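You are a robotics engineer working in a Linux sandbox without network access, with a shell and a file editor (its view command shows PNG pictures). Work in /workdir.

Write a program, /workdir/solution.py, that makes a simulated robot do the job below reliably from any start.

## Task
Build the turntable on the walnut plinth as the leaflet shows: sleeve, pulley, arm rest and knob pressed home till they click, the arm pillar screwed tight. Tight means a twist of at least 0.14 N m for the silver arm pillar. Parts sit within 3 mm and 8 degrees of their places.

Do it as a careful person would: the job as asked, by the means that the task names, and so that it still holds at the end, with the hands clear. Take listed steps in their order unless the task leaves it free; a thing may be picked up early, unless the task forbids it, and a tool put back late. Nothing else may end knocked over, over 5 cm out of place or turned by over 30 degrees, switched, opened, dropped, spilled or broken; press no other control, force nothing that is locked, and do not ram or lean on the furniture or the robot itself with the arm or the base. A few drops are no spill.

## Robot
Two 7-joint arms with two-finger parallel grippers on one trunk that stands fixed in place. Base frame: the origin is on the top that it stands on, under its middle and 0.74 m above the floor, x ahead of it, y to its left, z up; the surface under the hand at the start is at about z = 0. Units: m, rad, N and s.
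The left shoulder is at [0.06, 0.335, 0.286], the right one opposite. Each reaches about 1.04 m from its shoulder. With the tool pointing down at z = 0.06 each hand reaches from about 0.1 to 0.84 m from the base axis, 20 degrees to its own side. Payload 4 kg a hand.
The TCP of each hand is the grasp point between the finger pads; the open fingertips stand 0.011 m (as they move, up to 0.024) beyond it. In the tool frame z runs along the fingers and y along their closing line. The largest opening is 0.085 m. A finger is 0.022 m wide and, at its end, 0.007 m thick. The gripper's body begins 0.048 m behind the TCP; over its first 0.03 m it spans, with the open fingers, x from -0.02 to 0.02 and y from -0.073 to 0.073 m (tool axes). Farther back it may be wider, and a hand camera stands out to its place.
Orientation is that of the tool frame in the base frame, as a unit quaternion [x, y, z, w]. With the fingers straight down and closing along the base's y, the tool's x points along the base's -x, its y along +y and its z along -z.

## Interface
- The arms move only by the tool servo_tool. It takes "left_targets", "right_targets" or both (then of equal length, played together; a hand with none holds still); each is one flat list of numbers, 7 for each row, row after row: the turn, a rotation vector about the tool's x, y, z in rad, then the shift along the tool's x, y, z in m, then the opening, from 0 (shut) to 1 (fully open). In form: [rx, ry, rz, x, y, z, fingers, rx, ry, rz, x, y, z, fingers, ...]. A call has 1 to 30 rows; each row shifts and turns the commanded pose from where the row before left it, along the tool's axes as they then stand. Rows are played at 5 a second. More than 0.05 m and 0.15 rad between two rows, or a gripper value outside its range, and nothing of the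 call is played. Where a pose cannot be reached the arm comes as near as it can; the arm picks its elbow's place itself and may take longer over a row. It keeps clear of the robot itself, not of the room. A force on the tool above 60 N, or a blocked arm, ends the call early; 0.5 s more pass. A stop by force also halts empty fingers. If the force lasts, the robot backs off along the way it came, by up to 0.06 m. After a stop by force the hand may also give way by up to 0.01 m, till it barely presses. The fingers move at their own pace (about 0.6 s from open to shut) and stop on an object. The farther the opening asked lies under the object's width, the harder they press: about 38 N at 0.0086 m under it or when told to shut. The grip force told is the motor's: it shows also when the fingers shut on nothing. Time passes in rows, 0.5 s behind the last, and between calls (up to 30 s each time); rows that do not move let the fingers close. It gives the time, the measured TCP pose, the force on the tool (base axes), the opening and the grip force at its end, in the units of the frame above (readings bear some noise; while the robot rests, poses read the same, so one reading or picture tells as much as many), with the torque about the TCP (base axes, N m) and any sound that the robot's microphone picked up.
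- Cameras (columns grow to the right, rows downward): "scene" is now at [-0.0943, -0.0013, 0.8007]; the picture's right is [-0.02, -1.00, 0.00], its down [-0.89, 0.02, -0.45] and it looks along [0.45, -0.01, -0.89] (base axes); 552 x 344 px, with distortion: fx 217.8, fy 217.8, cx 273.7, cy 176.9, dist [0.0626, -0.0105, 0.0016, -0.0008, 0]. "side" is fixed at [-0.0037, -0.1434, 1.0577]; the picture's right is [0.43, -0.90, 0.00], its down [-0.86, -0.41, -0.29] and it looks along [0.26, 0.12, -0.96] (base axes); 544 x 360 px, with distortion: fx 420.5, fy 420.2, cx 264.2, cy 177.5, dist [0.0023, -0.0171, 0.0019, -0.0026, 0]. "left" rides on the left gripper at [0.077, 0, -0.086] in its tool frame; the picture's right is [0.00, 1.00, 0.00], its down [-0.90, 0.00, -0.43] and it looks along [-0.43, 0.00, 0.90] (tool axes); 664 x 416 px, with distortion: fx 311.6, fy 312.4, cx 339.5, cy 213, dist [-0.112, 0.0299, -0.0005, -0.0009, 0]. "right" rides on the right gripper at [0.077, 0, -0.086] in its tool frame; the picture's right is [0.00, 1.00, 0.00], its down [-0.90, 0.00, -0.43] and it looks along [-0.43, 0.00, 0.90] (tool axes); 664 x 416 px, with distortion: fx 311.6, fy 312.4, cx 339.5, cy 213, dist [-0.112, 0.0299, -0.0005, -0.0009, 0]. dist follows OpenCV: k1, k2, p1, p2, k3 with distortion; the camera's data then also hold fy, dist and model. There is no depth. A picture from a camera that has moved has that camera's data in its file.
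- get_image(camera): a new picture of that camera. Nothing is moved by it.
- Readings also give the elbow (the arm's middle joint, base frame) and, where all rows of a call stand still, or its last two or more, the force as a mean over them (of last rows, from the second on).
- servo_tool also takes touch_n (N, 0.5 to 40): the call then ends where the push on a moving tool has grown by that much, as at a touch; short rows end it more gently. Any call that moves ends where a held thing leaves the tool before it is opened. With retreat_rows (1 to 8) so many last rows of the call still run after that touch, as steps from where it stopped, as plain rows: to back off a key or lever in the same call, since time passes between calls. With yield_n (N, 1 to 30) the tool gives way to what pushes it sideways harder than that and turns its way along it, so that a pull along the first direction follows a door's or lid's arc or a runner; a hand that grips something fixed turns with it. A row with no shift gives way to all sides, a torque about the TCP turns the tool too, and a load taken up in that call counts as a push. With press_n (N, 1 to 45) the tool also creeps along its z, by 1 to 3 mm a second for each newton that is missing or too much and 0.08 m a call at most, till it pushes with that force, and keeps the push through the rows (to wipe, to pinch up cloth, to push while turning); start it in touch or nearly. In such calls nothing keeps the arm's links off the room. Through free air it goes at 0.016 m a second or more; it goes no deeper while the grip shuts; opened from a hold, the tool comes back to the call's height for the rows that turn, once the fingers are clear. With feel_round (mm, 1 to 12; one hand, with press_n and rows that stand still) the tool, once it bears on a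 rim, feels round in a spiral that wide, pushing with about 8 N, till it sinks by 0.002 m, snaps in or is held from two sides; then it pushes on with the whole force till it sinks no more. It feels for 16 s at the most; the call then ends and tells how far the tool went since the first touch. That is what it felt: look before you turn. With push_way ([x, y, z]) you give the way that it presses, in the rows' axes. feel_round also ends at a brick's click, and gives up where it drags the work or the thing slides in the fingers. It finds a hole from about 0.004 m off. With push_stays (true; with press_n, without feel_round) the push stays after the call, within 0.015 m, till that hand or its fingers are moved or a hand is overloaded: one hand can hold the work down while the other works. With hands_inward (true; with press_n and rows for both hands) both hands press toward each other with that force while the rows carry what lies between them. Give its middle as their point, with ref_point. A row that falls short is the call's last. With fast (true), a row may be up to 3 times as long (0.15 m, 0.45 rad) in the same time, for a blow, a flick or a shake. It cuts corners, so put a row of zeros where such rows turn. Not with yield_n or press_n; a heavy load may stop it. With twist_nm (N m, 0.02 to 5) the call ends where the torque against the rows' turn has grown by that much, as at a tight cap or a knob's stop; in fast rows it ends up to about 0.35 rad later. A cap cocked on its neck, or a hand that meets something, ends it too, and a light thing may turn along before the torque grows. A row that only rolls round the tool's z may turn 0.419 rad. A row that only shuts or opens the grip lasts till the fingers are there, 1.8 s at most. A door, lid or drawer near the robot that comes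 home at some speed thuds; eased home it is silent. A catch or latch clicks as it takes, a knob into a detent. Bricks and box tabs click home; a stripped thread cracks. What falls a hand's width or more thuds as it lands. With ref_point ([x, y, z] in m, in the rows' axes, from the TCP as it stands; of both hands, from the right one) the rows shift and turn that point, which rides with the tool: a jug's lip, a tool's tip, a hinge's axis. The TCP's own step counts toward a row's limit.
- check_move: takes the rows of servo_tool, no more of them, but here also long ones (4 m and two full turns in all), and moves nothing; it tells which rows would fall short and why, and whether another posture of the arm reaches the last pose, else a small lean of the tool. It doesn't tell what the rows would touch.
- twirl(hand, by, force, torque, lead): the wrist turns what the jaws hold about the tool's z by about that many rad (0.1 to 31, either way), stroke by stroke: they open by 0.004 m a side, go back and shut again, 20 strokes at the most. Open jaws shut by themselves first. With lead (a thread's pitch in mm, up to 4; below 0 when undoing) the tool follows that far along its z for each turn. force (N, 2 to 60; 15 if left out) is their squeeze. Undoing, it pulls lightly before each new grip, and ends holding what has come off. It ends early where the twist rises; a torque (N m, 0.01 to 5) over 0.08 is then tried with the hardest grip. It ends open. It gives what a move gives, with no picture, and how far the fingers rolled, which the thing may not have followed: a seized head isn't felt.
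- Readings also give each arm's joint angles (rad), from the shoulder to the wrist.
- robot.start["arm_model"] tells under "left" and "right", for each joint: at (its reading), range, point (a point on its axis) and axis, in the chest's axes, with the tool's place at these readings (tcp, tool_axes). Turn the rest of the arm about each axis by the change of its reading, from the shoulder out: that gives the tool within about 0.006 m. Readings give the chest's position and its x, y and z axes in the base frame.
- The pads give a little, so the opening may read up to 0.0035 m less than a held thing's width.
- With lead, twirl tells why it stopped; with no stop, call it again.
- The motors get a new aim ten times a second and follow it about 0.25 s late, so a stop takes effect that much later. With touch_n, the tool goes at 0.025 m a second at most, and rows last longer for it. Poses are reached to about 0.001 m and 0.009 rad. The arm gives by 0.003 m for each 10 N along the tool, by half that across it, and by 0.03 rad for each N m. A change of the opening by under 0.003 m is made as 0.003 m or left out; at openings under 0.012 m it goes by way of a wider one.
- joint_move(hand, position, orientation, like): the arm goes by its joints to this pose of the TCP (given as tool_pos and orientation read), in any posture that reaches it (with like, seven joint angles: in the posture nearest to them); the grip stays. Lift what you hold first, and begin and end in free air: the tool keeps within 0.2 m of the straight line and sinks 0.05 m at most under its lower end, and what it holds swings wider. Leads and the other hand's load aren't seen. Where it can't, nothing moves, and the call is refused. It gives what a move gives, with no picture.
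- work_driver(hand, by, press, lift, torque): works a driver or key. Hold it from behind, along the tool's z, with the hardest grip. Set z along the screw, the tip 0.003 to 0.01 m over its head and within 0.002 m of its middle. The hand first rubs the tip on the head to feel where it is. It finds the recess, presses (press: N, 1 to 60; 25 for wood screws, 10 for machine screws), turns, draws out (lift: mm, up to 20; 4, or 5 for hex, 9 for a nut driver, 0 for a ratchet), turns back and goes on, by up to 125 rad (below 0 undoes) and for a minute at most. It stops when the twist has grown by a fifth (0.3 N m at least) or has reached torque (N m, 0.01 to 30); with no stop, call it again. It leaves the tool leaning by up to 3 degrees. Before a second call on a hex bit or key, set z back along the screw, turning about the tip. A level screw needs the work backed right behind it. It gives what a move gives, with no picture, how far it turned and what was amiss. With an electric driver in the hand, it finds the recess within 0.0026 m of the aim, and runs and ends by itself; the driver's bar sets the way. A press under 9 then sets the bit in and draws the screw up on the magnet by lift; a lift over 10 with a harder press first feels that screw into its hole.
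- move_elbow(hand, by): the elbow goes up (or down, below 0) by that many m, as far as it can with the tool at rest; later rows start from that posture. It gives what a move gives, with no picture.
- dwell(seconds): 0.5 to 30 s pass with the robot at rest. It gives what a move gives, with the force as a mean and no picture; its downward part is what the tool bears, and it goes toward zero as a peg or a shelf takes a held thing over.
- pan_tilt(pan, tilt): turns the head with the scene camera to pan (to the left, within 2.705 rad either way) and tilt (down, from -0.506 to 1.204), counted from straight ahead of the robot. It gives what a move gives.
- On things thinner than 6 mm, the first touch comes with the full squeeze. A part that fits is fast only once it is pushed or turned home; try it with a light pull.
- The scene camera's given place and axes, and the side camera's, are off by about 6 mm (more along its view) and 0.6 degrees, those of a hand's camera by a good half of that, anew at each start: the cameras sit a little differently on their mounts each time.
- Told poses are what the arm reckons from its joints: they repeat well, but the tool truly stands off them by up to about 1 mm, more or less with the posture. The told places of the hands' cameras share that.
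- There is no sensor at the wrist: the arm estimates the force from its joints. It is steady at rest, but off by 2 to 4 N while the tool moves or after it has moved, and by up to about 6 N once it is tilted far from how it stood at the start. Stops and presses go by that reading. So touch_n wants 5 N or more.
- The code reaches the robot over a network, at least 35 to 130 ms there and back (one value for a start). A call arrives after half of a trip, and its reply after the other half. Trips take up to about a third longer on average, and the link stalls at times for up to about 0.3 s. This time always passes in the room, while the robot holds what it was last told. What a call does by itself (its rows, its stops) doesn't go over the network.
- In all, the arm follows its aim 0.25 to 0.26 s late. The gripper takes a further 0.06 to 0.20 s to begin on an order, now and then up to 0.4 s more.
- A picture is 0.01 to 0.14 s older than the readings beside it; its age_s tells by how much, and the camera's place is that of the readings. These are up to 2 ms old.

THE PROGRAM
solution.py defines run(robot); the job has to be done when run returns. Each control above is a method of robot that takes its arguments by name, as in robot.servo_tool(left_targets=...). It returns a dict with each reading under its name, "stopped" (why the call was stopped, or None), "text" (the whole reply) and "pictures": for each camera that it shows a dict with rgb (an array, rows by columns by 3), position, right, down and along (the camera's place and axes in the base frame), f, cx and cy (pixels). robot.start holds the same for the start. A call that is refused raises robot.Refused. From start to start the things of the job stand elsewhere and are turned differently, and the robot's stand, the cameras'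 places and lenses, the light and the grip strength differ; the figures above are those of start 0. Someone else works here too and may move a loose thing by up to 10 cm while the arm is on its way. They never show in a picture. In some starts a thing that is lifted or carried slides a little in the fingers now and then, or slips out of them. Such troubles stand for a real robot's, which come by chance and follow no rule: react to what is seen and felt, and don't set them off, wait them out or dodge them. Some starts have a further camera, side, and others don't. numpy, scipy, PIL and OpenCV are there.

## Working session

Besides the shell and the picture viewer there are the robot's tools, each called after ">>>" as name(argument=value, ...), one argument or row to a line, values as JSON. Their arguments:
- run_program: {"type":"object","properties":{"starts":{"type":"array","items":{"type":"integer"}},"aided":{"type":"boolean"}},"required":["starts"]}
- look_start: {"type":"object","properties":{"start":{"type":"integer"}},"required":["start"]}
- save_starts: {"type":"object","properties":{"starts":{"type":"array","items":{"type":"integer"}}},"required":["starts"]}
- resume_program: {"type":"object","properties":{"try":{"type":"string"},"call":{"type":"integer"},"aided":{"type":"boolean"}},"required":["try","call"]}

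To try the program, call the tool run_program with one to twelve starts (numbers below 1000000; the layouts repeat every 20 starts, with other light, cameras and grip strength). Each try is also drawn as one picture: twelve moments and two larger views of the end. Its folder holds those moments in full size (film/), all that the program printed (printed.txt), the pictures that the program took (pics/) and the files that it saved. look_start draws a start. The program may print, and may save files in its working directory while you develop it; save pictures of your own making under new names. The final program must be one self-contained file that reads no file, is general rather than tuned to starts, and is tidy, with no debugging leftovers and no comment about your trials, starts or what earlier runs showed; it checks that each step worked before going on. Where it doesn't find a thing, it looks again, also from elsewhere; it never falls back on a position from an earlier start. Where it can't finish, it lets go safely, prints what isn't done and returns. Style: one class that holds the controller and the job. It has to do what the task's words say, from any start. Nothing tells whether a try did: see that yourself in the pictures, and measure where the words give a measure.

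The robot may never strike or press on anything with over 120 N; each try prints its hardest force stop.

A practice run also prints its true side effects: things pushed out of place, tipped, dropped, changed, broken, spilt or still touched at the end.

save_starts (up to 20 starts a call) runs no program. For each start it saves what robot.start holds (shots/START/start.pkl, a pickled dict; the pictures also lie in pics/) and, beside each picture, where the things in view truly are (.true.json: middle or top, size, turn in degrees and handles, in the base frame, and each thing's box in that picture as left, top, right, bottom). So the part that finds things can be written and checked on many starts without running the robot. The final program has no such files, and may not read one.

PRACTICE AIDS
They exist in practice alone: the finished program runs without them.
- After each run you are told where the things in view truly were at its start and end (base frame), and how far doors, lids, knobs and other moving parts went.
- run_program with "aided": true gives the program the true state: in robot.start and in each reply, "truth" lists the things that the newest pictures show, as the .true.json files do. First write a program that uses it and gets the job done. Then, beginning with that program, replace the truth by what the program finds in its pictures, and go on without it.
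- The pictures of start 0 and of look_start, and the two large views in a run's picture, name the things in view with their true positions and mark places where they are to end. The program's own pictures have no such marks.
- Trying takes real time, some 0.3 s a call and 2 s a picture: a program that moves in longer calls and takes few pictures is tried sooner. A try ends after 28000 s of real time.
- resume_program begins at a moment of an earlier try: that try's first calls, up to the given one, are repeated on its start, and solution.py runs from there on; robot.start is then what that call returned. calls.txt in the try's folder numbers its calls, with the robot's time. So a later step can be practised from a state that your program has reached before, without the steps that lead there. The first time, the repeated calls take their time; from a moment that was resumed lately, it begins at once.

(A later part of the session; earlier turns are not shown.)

```bash
cd /workdir; cat src/c_move.py dev/base.py dev/survey.py src/z_run.py build.sh off.py
```

```text
class TurntableBuilder:
    """Drives both arms and does the job."""

    def __init__(self, robot):
        self.robot = robot
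        self.state = dict(robot.start)
        self.arms = {hand: self.arm_facts(robot.start["arm_model"][hand]) for hand in HANDS}
        self.aim = {hand: self.pose(hand) for hand in HANDS}
        self.jaws = {hand: OPEN for hand in HANDS}
        self.load = {hand: None for hand in HANDS}
        self.mount = {hand: CAMERA_MOUNT for hand in HANDS}
        self.calibrated = set()
        self.plinth = self.board = self.leaflet = None
        self.clutter = []
        self.where = {}
        self.fitted = []
        self.sounds = ""

    # ------------------------------------------------------------ readings and plain moves

    def call(self, control, **arguments):
        reply = getattr(self.robot, control)(**arguments)
        self.state.update(reply)
        self.sounds += " ".join(line for line in reply["text"].lower().splitlines() if "click" in line)
        return reply

    def pose(self, hand):
        return frame(Rotation.from_quat(self.state[hand + "_orientation"]).as_matrix(),
                     self.state[hand + "_tool_pos"])

    def joints(self, hand):
        return np.array(self.state[hand + "_joint angles"])

    def opening(self, hand):
        return float(self.state[hand + "_grip_width"])

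    def rows(self, hand, poses, step=np.inf, spin=np.inf):
        """The servo's rows that lead from the present aim through the poses."""
        rows, last = [], self.aim[hand]
        for pose in poses:
            length, angle = apart(last, pose)
            count = int(max(1, np.ceil(length / step), np.ceil(angle / spin)))
            stops = [between(last, pose, k / count) for k in range(count + 1)]
            for one, two in zip(stops, stops[1:]):
                move = inverse(one) @ two
                rows.append([*turn_vector(move[:3, :3]), *move[:3, 3], self.jaws[hand] / OPEN])
            last = pose
        return np.array(rows)

    def glide(self, hand, poses, step=0.045, spin=0.14, **options):
        """Move through the poses; tells why the move was cut short, if it was."""
        rows = self.rows(hand, poses, step, spin)
        for chunk in np.array_split(rows, int(np.ceil(len(rows) / 30))):
            reply = self.call("servo_tool", **{hand + "_targets": chunk.ravel().tolist()}, **options)
            if reply["stopped"]:
                self.aim[hand] = self.pose(hand)
                return reply["stopped"]
        length, angle = apart(self.pose(hand), poses[-1])
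        self.aim[hand] = poses[-1] if length < 0.006 and angle < 0.05 and "press_n" not in options else self.pose(hand)
        return None

    def go(self, hand, poses, **options):
        """Move through free air, and make sure of having arrived."""
        stopped = self.glide(hand, poses, **options)
        length, angle = apart(self.pose(hand), poses[-1])
        if stopped or length > 0.006 or angle > 0.05:
            raise Setback(f"the {hand} hand did not get there ({stopped or 'out of reach'})")

    def set_jaws(self, hand, opening):
        self.jaws[hand] = float(np.clip(opening, 0, OPEN))
        self.glide(hand, [self.aim[hand]] * 2)

    # ------------------------------------------------------------ kinematics

    def arm_facts(self, told):
        arm = SimpleNamespace(at=np.array(told["at"]), limit=np.array(told["range"]),
                              point=np.array(told["point"]) + self.state["chest position"], axis=unit(told["axis"]),
                              tool=frame(Rotation.from_matrix(np.array(told["tool_axes"]).T).as_matrix(),
                                         np.array(told["tcp"]) + self.state["chest position"]))
        points, axes, tool = (a[0] for a in self.forward(arm, np.zeros((1, 7))))
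        arm.sign = np.sign(axes[:, 1] + axes[:, 2])
        arm.shoulder = np.r_[points[0, :2], points[1, 2]]
        arm.upper, arm.fore = points[3, 2] - points[1, 2], points[5, 2] - points[3, 2]
        arm.offset, arm.hand = points[6, 1] - points[0, 1], tool[2, 3] - points[5, 2]
        arm.upright = tool[:3, :3]
        return arm

    @staticmethod
    def forward(arm, postures):
        """The joints' places and axes and the tool's pose for an array of postures."""
        moved = np.tile(np.eye(4), (len(postures), 1, 1))
        points, axes = [], []
        for j in range(7):
            points.append(moved[:, :3, :3] @ arm.point[j] + moved[:, :3, 3])
            axes.append(moved[:, :3, :3] @ arm.axis[j])
            step = np.tile(np.eye(4), (len(postures), 1, 1))
            step[:, :3, :3] = Rotation.from_rotvec((postures[:, j, None] - arm.at[j]) * arm.axis[j]).as_matrix()
            step[:, :3, 3] = arm.point[j] - step[:, :3, :3] @ arm.point[j]
            moved = moved @ step
        return np.stack(points, 1), np.stack(axes, 1), moved @ arm.tool

    def postures(self, hand, poses):
        """Elbow-up joint angles for the poses, and how far they keep from the joints' ends."""
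        arm = self.arms[hand]
        wrist = poses[:, :3, 3] - arm.hand * poses[:, :3, 2] - arm.shoulder
        radius = np.sqrt(np.maximum(wrist[:, 0] ** 2 + wrist[:, 1] ** 2 - arm.offset ** 2, 1e-6))
        azimuth = np.arctan2(wrist[:, 1], wrist[:, 0]) - np.arctan2(arm.offset, radius)
        span = radius ** 2 + wrist[:, 2] ** 2
        elbow = np.arccos(np.clip((span - arm.upper ** 2 - arm.fore ** 2) / (2 * arm.upper * arm.fore), -1, 1))
        shoulder = (np.arctan2(radius, wrist[:, 2])
                    - np.arctan2(arm.fore * np.sin(elbow), arm.upper + arm.fore * np.cos(elbow)))
        forearm = Rotation.from_euler("ZY", np.c_[azimuth, shoulder + elbow]).as_matrix()
        rest = forearm.transpose(0, 2, 1) @ poses[:, :3, :3] @ arm.upright.T
        angles = arm.sign * np.c_[azimuth, shoulder, 0 * azimuth, elbow, np.arctan2(rest[:, 1, 2], rest[:, 0, 2]),
                                  np.arccos(np.clip(rest[:, 2, 2], -1, 1)), np.arctan2(rest[:, 2, 1], -rest[:, 2, 0])]
        room = np.minimum(angles - arm.limit[:, 0], arm.limit[:, 1] - angles)
        # Keep off the stretched elbow, the straight wrist and the wrist's turn, which wanders with the elbow.
        room = np.c_[room[:, :4], room[:, 4] - 0.8, room[:, 5], 0.4 * room[:, 6], elbow - 0.3, abs(angles[:, 5]) - 0.25]
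        return angles, room.min(1)

    def arm_spheres(self, hand, postures):
        """Spheres along the upper arm and the forearm, with their radii."""
        points = self.forward(self.arms[hand], postures)[0]
        links = [(1, 3, k) for k in (0.25, 0.5, 0.75, 1)] + [(3, 5, k) for k in (0.2, 0.4, 0.6, 0.8)]
        return (np.stack([points[:, a] + k * (points[:, b] - points[:, a]) for a, b, k in links], 1),
                np.array([0.055, 0.05, 0.055, 0.07, 0.055, 0.05, 0.05, 0.055]))

    def column(self, hand):
        x, y = self.arms[hand].shoulder[:2] / MM
        return [cylinder(98, 0, 220, x, y), cylinder(130, 220, 340, x, y)]

    def arm_solids(self, hand):
        """The arm as it now stands, for the other arm to keep clear of."""
        points = self.forward(self.arms[hand], self.joints(hand)[None])[0][0] / MM
        tool = self.pose(hand)
        return ([rod(120, points[1], points[3]), rod(115, points[3], points[5]),
                 rod(130, points[3] - 60 * EZ, points[3] + 60 * EZ)]
                + placed([cylinder(100, -360, -130), block((-55, 100), (-76, 76), (-175, 25))], tool))

    @staticmethod
    def other(hand):
        return HANDS[hand == HANDS[0]]

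    # ------------------------------------------------------------ keeping clear

    def obstacles(self, without=()):
        """The solids on and round the table, less the named parts."""
        solids = [block((-2000, 2000), (-2000, 2000), (-100, 0))] + self.clutter
        solids += placed(PLINTH.solids + [block((-100, 100), (-140, 140), (0, 25))], self.plinth)
        solids += placed(BOARD.solids + SURROUNDINGS, self.board)
        solids += placed(LEAFLET.solids + LEAFLET_STAND, self.leaflet)
        for name, pose in self.where.items():
            if name not in without:
                solids += placed(PARTS[name].solids, pose)
        return solids

    def room_for(self, hand, poses, spheres, solids, other_arm=True):
        """For each pose: the gaps of the spheres to the solids, the gap to the robot, the joints' room."""
        angles, room = self.postures(hand, poses)
        points = carry_all(poses, spheres[:, :3])
        links, radii = self.arm_spheres(hand, angles)
        robot = MAST + self.column(self.other(hand)) + (self.arm_solids(self.other(hand)) if other_arm else [])
        gap = np.minimum(clearance(robot + self.column(hand), points, spheres[:, 3], 0.05).min(1),
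                         clearance(robot + solids, links, radii, 0.05).min(1))
        return clearance(solids, points, spheres[:, 3]), gap, room

    def moving_spheres(self, hand):
        spheres = hand_spheres(self.opening(hand) if self.load[hand] else self.jaws[hand])
        if self.load[hand]:
            held = body_spheres(PARTS[self.load[hand].name])
            spheres = np.vstack([spheres, np.c_[carry(self.load[hand].pose, held[:, :3]), held[:, 3]]])
        return spheres

    def sweep(self, hand, start, end):
        """Poses along the even turn of all joints from one pose to the other."""
        arm = self.arms[hand]
        ends = self.postures(hand, np.array([start, end]))[0]
        if apart(start, self.aim[hand])[1] < 0.1:
            ends[0, 6] += 2 * np.pi * np.round((self.joints(hand)[6] - ends[0, 6]) / (2 * np.pi))
        fine = self.forward(arm, np.linspace(*ends, 60))[2]
        effort = np.cumsum([0] + [max(length / 0.04, angle / 0.13) for length, angle in map(apart, fine, fine[1:])])
        count = int(np.ceil(effort[-1] + 1e-6))
        shares = np.interp(np.linspace(0, effort[-1], count + 1), effort, np.linspace(0, 1, 60)) if count > 1 else (0, 1)
        poses = self.forward(arm, ends[0] + np.outer(shares, ends[1] - ends[0]))[2]
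        first, last = inverse(poses[0]) @ start, inverse(poses[-1]) @ end
        return [pose @ between(first, last, share) for pose, share in zip(poses, shares)]

    def route(self, hand, goal):
        """The lowest clear way to the goal: straight up, across, straight down."""
        start = self.aim[hand]
        spheres, solids = self.moving_spheres(hand), self.obstacles()
        axis = self.arms[hand].shoulder
        for height, draw_in in [(h, 0) for h in (0, 0.09, 0.12, 0.16, 0.2, 0.26, 0.33)] + [(0.2, 1), (0.33, 1)]:
            ends = [shifted(pose, EZ * max(0, height - pose[2, 3])) for pose in (start, goal)]
            path = self.sweep(hand, *ends)
            if draw_in:
                for k, pose in enumerate(path):
                    out = (pose[:3, 3] - self.arms[hand].hand * pose[:3, 2] - axis) * (1, 1, 0)
                    share = min(1, 3 * min(k, len(path) - 1 - k) / len(path))
                    path[k] = shifted(pose, -share * unit(out) * max(0, np.linalg.norm(out) - 0.27))
            gaps, gap, _ = self.room_for(hand, np.array([start, goal] + path), spheres, solids)
            gaps = gaps.min(1)
            if gaps[2:].min() > min(0.02, gaps[:2].max() - 0.002) and gap[2:].min() > min(0.02, gap[:2].min() - 0.002):
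                path = [pose for pose in path if apart(pose, start)[0] + apart(pose, start)[1] > 1e-5] + [goal]
                return path[:-1] if len(path) > 1 and sum(apart(path[-2], goal)) < 1e-5 else path
        return None

    def shortfall(self, hand, poses):
        """What the robot has against this way, or None."""
        kept = sorted(set(np.linspace(0, len(poses) - 1, min(len(poses), 24)).astype(int)) | {max(0, len(poses) - 2)})
        try:
            reply = self.robot.check_move(**{hand + "_targets": self.rows(hand, [poses[k] for k in kept]).ravel().tolist()})
        except self.robot.Refused:
            return None
        return reply["text"] if "would fall short" in reply["text"] else None

    def unwind(self, hand):
        """Turn the shoulder back if the servo has let it wander; tells whether it did."""
        here = self.aim[hand]
        high = shifted(here, EZ * max(0, 0.24 - here[2, 3]))
        (like,), (room,) = self.postures(hand, high[None])
        if np.abs(self.joints(hand) - like)[:3].max() < 0.5 or room < 0:
            return False
        self.glide(hand, [high])
        try:
            self.call("joint_move", hand=hand, position=high[:3, 3].tolist(), like=like.tolist(),
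                      orientation=Rotation.from_matrix(high[:3, :3]).as_quat().tolist())
        except self.robot.Refused:
            return False
        self.aim[hand] = high if apart(self.pose(hand), high)[0] < 0.003 else self.pose(hand)
        return True

    def travel(self, hand, goal, onward=()):
        """Go to the goal if it, and the poses after it, can be reached; tells whether the hand went."""
        if np.abs(self.joints(hand)[[0, 2]]).max() > 2.3:
            self.unwind(hand)
        for may_unwind in (True, False):
            path = self.route(hand, goal)
            if path is None:
                break
            if not self.shortfall(hand, path + list(onward)):
                self.go(hand, path)
                return True
            if not (may_unwind and self.unwind(hand)):
                break
        return False

    def park(self, hand):
        """Fold the arm away to its own side."""
        arm, side = self.arms[hand], 1 if hand == "left" else -1
        for azimuth, height in ((1.7, 0.2), (2.0, 0.2), (1.3, 0.25), (0.9, 0.3), (0.4, 0.3)):
            goal = frame(tool_turn(side * azimuth + np.pi), arm.shoulder * (1, 1, 0) + 0.27 * heading(side * azimuth)
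                         + height * EZ)
            if sum(apart(self.aim[hand], goal)) < 0.02 or self.travel(hand, goal):
                return


import pickle, time, traceback
np.set_printoptions(precision=2, suppress=True, linewidth=200)
FULL = dict(pulley='brass motor pulley', sleeve='brass bearing sleeve', hub='cream drive hub', idler='rubber idler wheel', pillar='silver arm pillar', knob='teal speed knob', rest='black arm rest', counterweight='brass counterweight', adapter='yellow singles adapter', weight='black record weight', platter='spoked platter', tonearm='tonearm', plinth='walnut plinth', leaflet='turntable leaflet')
class Dev(TurntableBuilder):
    def __init__(self, robot):
        self.shots = []; self.truth = {}; self.n = 0; self.tag = ''; self.t0 = time.time()
        super().__init__(robot)
        self.note(robot.start)
    def note(self, reply):
        for t in reply.get('truth') or []:
            for k, n in FULL.items():
                if n == t['name']: self.truth[k] = t
    def call(self, control, **a):
        r = super().call(control, **a); self.n += 1; self.note(r); self.reply = r
        return r
    def shortfall(self, hand, poses):
        r = super().shortfall(hand, poses); self.n += 1
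        if r: self.log('short', r[:170])
        return r
    def look(self, hand):
        v = super().look(hand)
        self.shots.append(dict(hand=hand, tool=v.tool, opening=v.opening, lens=v.lens, rgb=self.reply['pictures'][hand]['rgb'], tag=self.tag, n=self.n, truth=dict(self.truth), q=self.joints(hand)))
        v.id = len(self.shots) - 1
        return v
    def log(self, *a):
        print(f"[{self.n} {self.state['time_s']:.0f}s v{len(self.shots)}]", *a, file=self.__dict__.setdefault('lf', None) or self.__dict__.__setitem__('lf', open('log.txt', 'w')) or self.lf, flush=True)
    KEEP = 'mount calibrated plinth board leaflet clutter where fitted'.split()
    def save(self):
        pickle.dump(dict(shots=self.shots, truth=self.truth, start={k: v for k, v in self.robot.start.items() if k != 'pictures'}, **{k: getattr(self, k) for k in self.KEEP}), open('dump.pkl', 'wb'))
def run(robot):
    b = Dev(robot)
    try: main(b)
    except Exception: b.log(traceback.format_exc()); print('CRASH', traceback.format_exc()[-500:])
    b.log('real', round(time.time() - b.t0)); b.save()
_uw = Dev.unwind
def _unwind(self, hand):
    q = self.joints(hand); r = _uw(self, hand); self.log('unwind', r, q, self.joints(hand)); return r
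Dev.unwind = _unwind
def main(b):
    b.find_plinth()
    b.park('left')
    def rep(t): b.log(t,(b.plinth[:2,3]-b.truth['plinth']['centre'][:2])*1e3,np.degrees(turn_vector(b.plinth[:3,:3]))[2]-90-b.truth['plinth']['yaw'],(b.mount['right']-CAMERA_MOUNT)[:3,3]*1e3,np.degrees(turn_vector(b.mount['right'][:3,:3]@CAMERA_MOUNT[:3,:3].T)))
    b.tag='cal'; V=b.calibrate('right'); rep('cal%d'%len(V))
    b.place_leaflet(V); b.log('leaflet',(carry(b.leaflet,(0.0965,0,0))[:2]-b.truth['leaflet']['centre'][:2])*1e3,np.degrees(turn_vector(b.leaflet[:3,:3]))[2]-90-b.truth['leaflet']['yaw'])
    b.clutter=placed([block((-80,150),(-650,-430),(0,130))],b.board)
    b.tag='survey'; W=b.survey('right',b.patch((-0.36,0.36),(-0.54,0.12)),V); b.log('survey',len(W))
    f=b.adjust('right',V+W,PLINTH,(3,2,2)); rep('adj %.2f'%f)
    names=[n for n in PARTS if n not in('platter','tonearm')]
    for n in names+['tonearm']:
        t=b.truth[n]; c=np.array(t['centre'])*1e3
        b.clutter.append(cylinder(min(max(t['size'][:2]),0.07)*1e3,0,t['foot_top_z'][1]*1e3,c[0],c[1]))
    keep=list(b.clutter)
    todo=list(names)
    while todo:
        n=min(todo,key=lambda n:np.linalg.norm(np.array(b.truth[n]['centre'])-b.aim['right'][:3,3])); todo.remove(n)
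        c=np.array(b.truth[n]['centre']); b.tag=n; V=[]
        for k in range(2):
            b.tall_things=lambda hand: MAST+b.column('right')+b.column('left')+placed(LEAFLET.solids,b.leaflet)+keep[:1]+placed(DECK.solids,b.plinth)
            P,E=b.vantages('right',c,(0.19,0.22,0.26),(-0.45,-0.2,0,0.25),(-0.25,0))
            if not len(P): b.log('no vantage',n); break
            eye=(P@b.mount['right'])[:,:3,3]-c
            like=sum(np.exp(8*(unit(eye)@unit(b.camera(v)[:3,3]-c)-1)) for v in V)
            v=b.look_from('right',P,0.15*E+2*like+8*np.linalg.norm(eye,axis=1))
            if v: V.append(v)
        b.log(n,len(V))


def run(robot):
    TurntableBuilder(robot).build()
#!/bin/bash
# usage: build.sh [devfile]   (no arg = final)
cd /workdir
cat src/0_head.py src/[a-y]_*.py > /tmp/core.py
if [ -z "$1" ]; then cat /tmp/core.py src/z_run.py > solution.py; else cat /tmp/core.py dev/base.py dev/$1.py > solution.py; fi
cp /tmp/core.py core.py
python3 -m py_compile solution.py
import pickle, cv2, numpy as np, importlib, glob, time
from core import *
import core
from vz import gam, grid
np.set_printoptions(precision=2, suppress=True, linewidth=200)
class Fake:
    class Refused(Exception): pass
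    def __init__(s,start): s.start=start
def rundir(n):
    if isinstance(n,tuple): return '/workdir/runs/%03d_start%d'%n
    return glob.glob('/workdir/runs/%03d_*'%n)[0]
def load(n,cls=TurntableBuilder,only=None):
    d=pickle.load(open(rundir(n)+'/dump.pkl','rb'))
    b=cls(Fake(d['start']))
    for k,v in d.items():
        if k not in('shots','start'): setattr(b,k,v)
    V=[]
    for i,s in enumerate(d['shots']):
        im=cv2.GaussianBlur(s['rgb'].astype(np.float32),(0,0),0.7)
        V.append(SimpleNamespace(**s,id=i,image=im,field=edge_field(im),materials=materials(im,edge_field(im))) if (only is None or only(i,s)) else None)
    return b,V
def overlay(b,v,things,k=1,center=None,w=80,col=(0,255,0),h=None,screens=(),text=None):
    img=gam(v.rgb[...,::-1]); cam=b.camera(v)
    if center is not None:
        c=project(v.lens,carry(inverse(cam),center)); h=h or w
        o=c-(w,h); size=(int(2*w*k),int(2*h*k))
    else: o=np.zeros(2); size=(int(img.shape[1]*k),int(img.shape[0]*k))
    M=np.array([[1/k,0,o[0]],[0,1/k,o[1]]])
    out=cv2.warpAffine(img,M,size,flags=cv2.INTER_CUBIC|cv2.WARP_INVERSE_MAP)
    cols=[col,(0,0,255),(255,0,255),(255,255,0),(0,255,255)]
    for t in things:
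        th,pose=t[:2]
        e=b.seen_edges(v,cam,th,pose,screens)
        if not len(e): continue
        px=(project(v.lens,carry(inverse(cam)@pose,e[:,:3]))-o)*k
        for p in px: cv2.circle(out,(int(round(p[0]*8)),int(round(p[1]*8))),6,t[2] if len(t)>2 else col,-1,cv2.LINE_AA,3)
    if text: cv2.putText(out,text,(3,14),0,0.45,(0,255,255),1,cv2.LINE_AA)
    return out
def tilt(pose): return np.degrees(angle_between(pose[:3, 2], EZ))
def bmid(n,pose):
    z=PARTS[n].edges[:,2]; return carry(pose,(z.min()+z.max())/2*EZ)
```

```bash
cd /workdir; cat src/d_see.py
```

```text
    # ------------------------------------------------------------ looking

    @staticmethod
    def lens_of(picture):
        return SimpleNamespace(fx=picture["f"], fy=picture.get("fy", picture["f"]), cx=picture["cx"], cy=picture["cy"],
                               dist=np.array(picture.get("dist", np.zeros(5))), size=picture["rgb"].shape[1::-1])

    def look(self, hand):
        picture = self.call("get_image", camera=hand)["pictures"][hand]
        image = cv2.GaussianBlur(picture["rgb"].astype(np.float32), (0, 0), 0.7)
        field = edge_field(image)
        return SimpleNamespace(hand=hand, tool=self.pose(hand), opening=self.opening(hand), lens=self.lens_of(picture),
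                               image=image, field=field, materials=materials(image, field))

    def camera(self, view):
        return view.tool @ self.mount[view.hand]

    def seen_edges(self, view, camera, thing, pose, screens=()):
        """The edges of a thing that show in a view, in the thing's frame."""
        eye = carry(inverse(pose), camera[:3, 3])
        edges = outline(thing, eye)
        local = carry(inverse(camera) @ pose, edges[:, :3])
        edges = edges[(local[:, 2] > 0.04) & in_picture(view.lens, project(view.lens, local))]
        edges = edges[~hidden(thing.solids, edges[:, :3], eye)]
        screens = placed(finger_solids(view.opening), view.tool) + list(screens)
        return edges[~hidden(screens, carry(pose, edges[:, :3]), camera[:3, 3])]

    def fit_edges(self, arrange, count, reaches, screens=()):
        """Fit `count` unknowns, each in units of its uncertainty, to the edges in the pictures.

        arrange(x) lists (view, camera pose, thing, thing's pose); the result is x and the share of edges found."""
        x, found = np.zeros(count), 0.0
        for reach in reaches:
            probes = [arrange(x + 0.01 * step) for step in np.eye(count)]
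            slopes, offsets, contrasts = [], [], []
            for k, (view, camera, thing, pose) in enumerate(arrange(x)):
                edges = self.seen_edges(view, camera, thing, pose, screens)
                if len(edges) < 5:
                    continue
                pixels, normals = edge_pixels(view.lens, inverse(camera) @ pose, edges)
                moved = [project(view.lens, carry(inverse(p[k][1]) @ p[k][3], edges[:, :3])) for p in probes]
                slopes.append(((np.array(moved) - pixels) * normals).sum(-1).T / 0.01)
                offset, contrast = find_edges(view.image, pixels, normals, reach)
                offsets.append(offset)
                contrasts.append(contrast)
            if not slopes:
                return x, 0.0
            slope, offset, contrast = np.vstack(slopes), np.concatenate(offsets), np.concatenate(contrasts)
            step = np.zeros(count)
            for tolerance in (1.0, 0.4, 0.25, 0.25, 0.25):
                miss = offset - slope @ step
                weight = contrast ** 2 / (contrast ** 2 + 64) / (1 + (miss / (tolerance * reach)) ** 2)
                step = np.linalg.solve(slope.T @ (slope * weight[:, None]) + np.eye(count),
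                                       slope.T @ (weight * offset) - x)
            x = x + step
            found = float(np.mean((np.abs(offset - slope @ step) < 0.8) & (contrast > 4)))
        return x, found

    def refine(self, thing, pose, views, spread, reaches, screens=()):
        """Fit a thing's pose; spread gives the uncertainty of its six freedoms (or a matrix of them)."""
        spread = np.diag(spread) if np.ndim(spread) == 1 else spread
        spread = spread[:, np.abs(spread).sum(0) > 0]
        x, found = self.fit_edges(lambda x: [(v, self.camera(v), thing, nudged(pose, spread @ x)) for v in views],
                                  spread.shape[1], reaches, screens)
        return nudged(pose, spread @ x), found

    def vantages(self, hand, target, distances, leans=(-0.3, 0, 0.25), pitches=(-0.25, 0)):
        """Clear poses from which the hand's camera has the target in sight, with the effort to get there."""
        poses = []
        for azimuth, lean, far, pitch in product(np.arange(24) * np.pi / 12, leans, distances, pitches):
            camera = frame(tool_turn(azimuth, lean)) @ self.mount[hand]
            eye = target - far * camera[:3, :3] @ (0, np.sin(pitch), np.cos(pitch))
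            poses.append(frame(tool_turn(azimuth, lean), eye - camera[:3, 3]))
        poses, effort = self.reachable(hand, np.array(poses))
        screens = self.tall_things(hand)
        clear = np.array([not hidden(screens, target + 0.02 * np.array([EX, -EX, EY, -EY]) + 0.012 * EZ,
                                     (pose @ self.mount[hand])[:3, 3]).any() for pose in poses], bool)
        return poses[clear], effort[clear]

    def tall_things(self, hand):
        return (MAST + self.column(hand) + self.column(self.other(hand)) + self.arm_solids(self.other(hand))
                + placed(LEAFLET.solids, self.leaflet) + self.clutter)

    def reachable(self, hand, poses):
        gaps, gap, room = self.room_for(hand, poses, self.moving_spheres(hand), self.obstacles())
        poses = poses[(gaps.min(1) > 0.02) & (gap > 0.025) & (room > 0.1)]
        return poses, self.effort(hand, poses)

    def effort(self, hand, poses):
        """The largest turn of a joint on the way to each pose."""
        if not len(poses):
            return np.zeros(0)
        angles = self.postures(hand, np.concatenate([self.aim[hand][None], poses]))[0]
        angles[0, 6] = self.joints(hand)[6]
        return np.abs((angles[1:] - angles[0]) * (1.5, 1.5, 1, 1.5, 1, 1, 1)).max(1)

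    def look_from(self, hand, poses, costs):
        """A picture from the cheapest of the poses that the arm gets to, or None."""
        for k in np.argsort(costs)[:6]:
            if self.travel(hand, poses[k]):
                return self.look(hand)
        return None

    # ------------------------------------------------------------ the plinth and the cameras

    def glimpse_plinth(self, picture):
        """The plinth's rough pose and how well it stands out: the red-brown oblong in a picture from afar."""
        cell = 0.004
        grid = np.stack(np.meshgrid(np.arange(-0.1, 0.9, cell), np.arange(-0.9, 0.9, cell), PLINTH_TOP * MM,
                                    indexing="ij"), -1)[:, :, 0]
        camera = frame(np.c_[picture["right"], picture["down"], picture["along"]], picture["position"])
        lens = self.lens_of(picture)
        pixels = project(lens, carry(inverse(camera), grid))
        rgb = sample(picture["rgb"].astype(np.float32), pixels) + 8
        red = np.log(rgb[..., 0] / rgb[..., 1])
        red = np.clip(red - np.median(red), 0.1, 0.5) * in_picture(lens, pixels, 0)
        along, across = np.abs(np.mgrid[-50:51, -50:51] * cell)
        best = (-np.inf, None)
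        for yaw in np.radians(np.arange(-40, 41, 2)):
            spin = cv2.getRotationMatrix2D((50, 50), np.degrees(yaw), 1)
            inside, border = (cv2.warpAffine(((along < 0.105 + m) & (across < 0.145 + m)).astype(np.float32), spin,
                                             (101, 101)) for m in (0, 0.02))
            border -= inside
            score = cv2.filter2D(red.astype(np.float32), -1, inside / inside.sum() - border / border.sum())
            at = np.unravel_index(score.argmax(), score.shape)
            if score[at] > best[0]:
                best = (score[at], frame(turn(yaw * EZ), grid[at] * (1, 1, 0)))
        return best

    def find_plinth(self):
        score, pose = self.glimpse_plinth(self.robot.start["pictures"]["scene"])
        for pan in (0, -0.6, 0.6):
            if score > 0.12:
                break
            self.call("pan_tilt", pan=pan, tilt=1.0)
            score, pose = self.glimpse_plinth(self.call("get_image", camera="scene")["pictures"]["scene"])
        if score <= 0.12:
            raise Setback("the plinth is not to be seen")
        self.plinth = self.board = pose
        self.leaflet = pose @ frame(None, (0.14, 0, 0))

    def adjust(self, hand, views, thing, reaches):
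        """Fit the camera's mount, and for the first camera the plinth's pose; tells the share of edges found."""
        views = [v for v in views if len(self.seen_edges(v, self.camera(v), thing, self.plinth)) > 60]
        first = not self.calibrated - {hand}
        mount, plinth = self.mount[hand], self.plinth
        spread = np.r_[[0.003] * 3, [0.007] * 3, np.array([0.01, 0.01, 0, 0, 0, 0.03]) * (1 if first else 0.05),
                       [0.0003] * 3 * len(views)]

        def arrange(x):
            step = x * spread
            return [(view, shifted(view.tool, slack) @ mount @ nudged(np.eye(4), step[:6]), thing,
                     nudged(plinth, step[6:12])) for view, slack in zip(views, step[12:].reshape(-1, 3))]

        x, found = self.fit_edges(arrange, len(spread), reaches)
        self.mount[hand] = mount @ nudged(np.eye(4), (x * spread)[:6])
        if first:
            self.plinth = self.board = nudged(plinth, (x * spread)[6:12])
        return found

    def calibrate(self, hand):
        """Find how the hand's camera sits on its mount, from views of the plinth from several sides."""
        toward = unit((self.arms[hand].shoulder - self.plinth[:3, 3]) * (1, 1, 0))
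        views = []
        for far, lean, aside in ((0.3, -0.2, 0), (0.22, 0, 0.06), (0.3, 0, 0), (0.22, -0.3, -0.06)):
            target = carry(self.plinth, (-0.01, aside, PLINTH_TOP * MM)) + 0.04 * toward
            poses, effort = self.vantages(hand, target, (far, far + 0.05), (lean, lean - 0.15, lean + 0.15), (-0.15,))
            likeness = sum(np.exp(3 * (poses[:, :3, 0] @ v.tool[:3, 0] - 1)) for v in views)
            view = self.look_from(hand, poses, 0.15 * effort + likeness)
            views += [view] if view else []
        if not self.calibrated:
            self.place_plinth(views)
        self.adjust(hand, views, DECK, (12, 12, 12, 8, 8, 8, 5, 4))
        if len(views) < 2 or self.adjust(hand, views, PLINTH, (3, 2, 2, 2)) < 0.45:
            self.mount[hand] = CAMERA_MOUNT
            raise Setback(f"the {hand} camera does not make out the plinth")
        self.calibrated.add(hand)
        return views

    def best_outline(self, views, shade, poses, inside, outside):
        """The pose at which the pictures' shade falls off most from the inside points to the outside ones."""
        score = np.zeros(len(poses))
        for view in views:
            within, without = (project(view.lens, carry_all(inverse(self.camera(view)) @ poses, points))
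                               for points in (inside, outside))
            image = shade(view.image + 10)
            contrast = np.clip(sample(image, within) - sample(image, without), -0.3, 0.3)
            score += (contrast * in_picture(view.lens, within)).sum(1)
        return poses[score.argmax()]

    def place_plinth(self, views):
        """Place the plinth by its red-brown top."""
        corners = np.array([(1, 1), (1, -1), (-1, -1), (-1, 1), (1, 1)])
        inside, outside = (np.vstack([stroke((*a, PLINTH_TOP), (*b, PLINTH_TOP), 2 * size.max() / 12)[:, :3]
                                      for a, b in zip(corners * size, corners[1:] * size)])
                           for size in (np.array([99, 139]), np.array([111, 151])))
        shifts = np.arange(-0.033, 0.034, 0.003)
        poses = np.array([self.plinth @ frame(turn(yaw * EZ), (x, y, 0))
                          for x, y, yaw in product(shifts, shifts, np.radians(np.arange(-6, 6.1, 1)))])
        self.plinth = self.best_outline(views, lambda rgb: np.log(rgb[..., 0] / rgb[..., 1]), poses, inside, outside)

    def place_leaflet(self, views):
        """Place the leaflet by its white border."""
        rim = np.vstack([stroke((0, -212, 0), (0, 212, 0), 14)] + [stroke((0, y, 0), (0, y, 200), 14) for y in (-212, 212)])
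        inward = 0.003 * np.where(rim[:, 2:3] > 0, -np.sign(rim[:, 1:2]) * EY, EZ)
        inside, outside = ((rim[:, :3] + side * inward) @ turn(LEAFLET_LEAN * EY).T for side in (1, -1))
        poses = np.array([self.board @ frame(turn(yaw * EZ), (x, y, 0)) for x, y, yaw in product(
            np.arange(0.125, 0.215, 0.003), np.arange(-0.06, 0.061, 0.003), np.radians(np.arange(-8, 8.1, 0.8)))])
        self.leaflet = self.best_outline(views, lambda rgb: np.log(rgb.min(-1)), poses, inside, outside)

    # ------------------------------------------------------------ looking over the table

    def patch(self, xs, ys, spacing=0.03):
        """Points on the table, by their extents about the board."""
        return carry(self.board, [(x, y, 0.01) for x in np.arange(xs[0], xs[1] + 1e-6, spacing)
                                  for y in np.arange(ys[0], ys[1] + 1e-6, spacing)])

    def in_sight(self, hand, lens, tool, points):
        """Which of the points a picture from this pose shows well."""
        camera = tool @ self.mount[hand]
        local = carry(inverse(camera), points)
        ray = camera[:3, 3] - points
        good = (in_picture(lens, project(lens, local), 25) & (local[:, 2] > 0)
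                & (np.linalg.norm(ray, axis=1) < 0.45) & (unit(ray)[:, 2] > 0.68))
        screens = self.tall_things(hand) + placed(DECK.solids, self.plinth) + placed(finger_solids(OPEN), tool)
        good[good] = ~hidden(screens, points[good], camera[:3, 3], 0.004)
        return good

    def survey(self, hand, points, views=(), most=9):
        """Pictures that, with those at hand, show each of the points twice."""
        lens = self.lens_of(self.robot.start["pictures"][hand])
        self.set_jaws(hand, OPEN)
        spots = {tuple(np.round(p[:2] / 0.09) * 0.09) for p in points}
        poses = np.array([frame(tool_turn(azimuth, lean), (x, y, height)) for (x, y), azimuth, (lean, height) in
                          product(spots, np.arange(8) * np.pi / 4 + 0.3, ((-0.3, 0.21), (0, 0.24)))])
        poses, _ = self.reachable(hand, poses)
        if not len(poses):
            return []
        shows = np.array([self.in_sight(hand, lens, pose, points) for pose in poses])
        wanted = np.full(len(points), 2.0) - sum(self.in_sight(v.hand, v.lens, v.tool, points) for v in views)
        chosen = []
        while len(chosen) < most:
            gain = shows @ np.maximum(wanted, 0) ** 2
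            for pose in chosen:
                gain[np.linalg.norm((poses @ self.mount[hand] - pose @ self.mount[hand])[:, :3, 3], axis=1) < 0.08] = 0
            if gain.max() < 6:
                break
            chosen.append(poses[gain.argmax()])
            wanted = wanted - shows[gain.argmax()]
        taken = []
        while chosen:
            pose = chosen.pop(int(self.effort(hand, np.array(chosen)).argmin()))
            if self.travel(hand, pose):
                taken.append(self.look(hand))
        return taken
```

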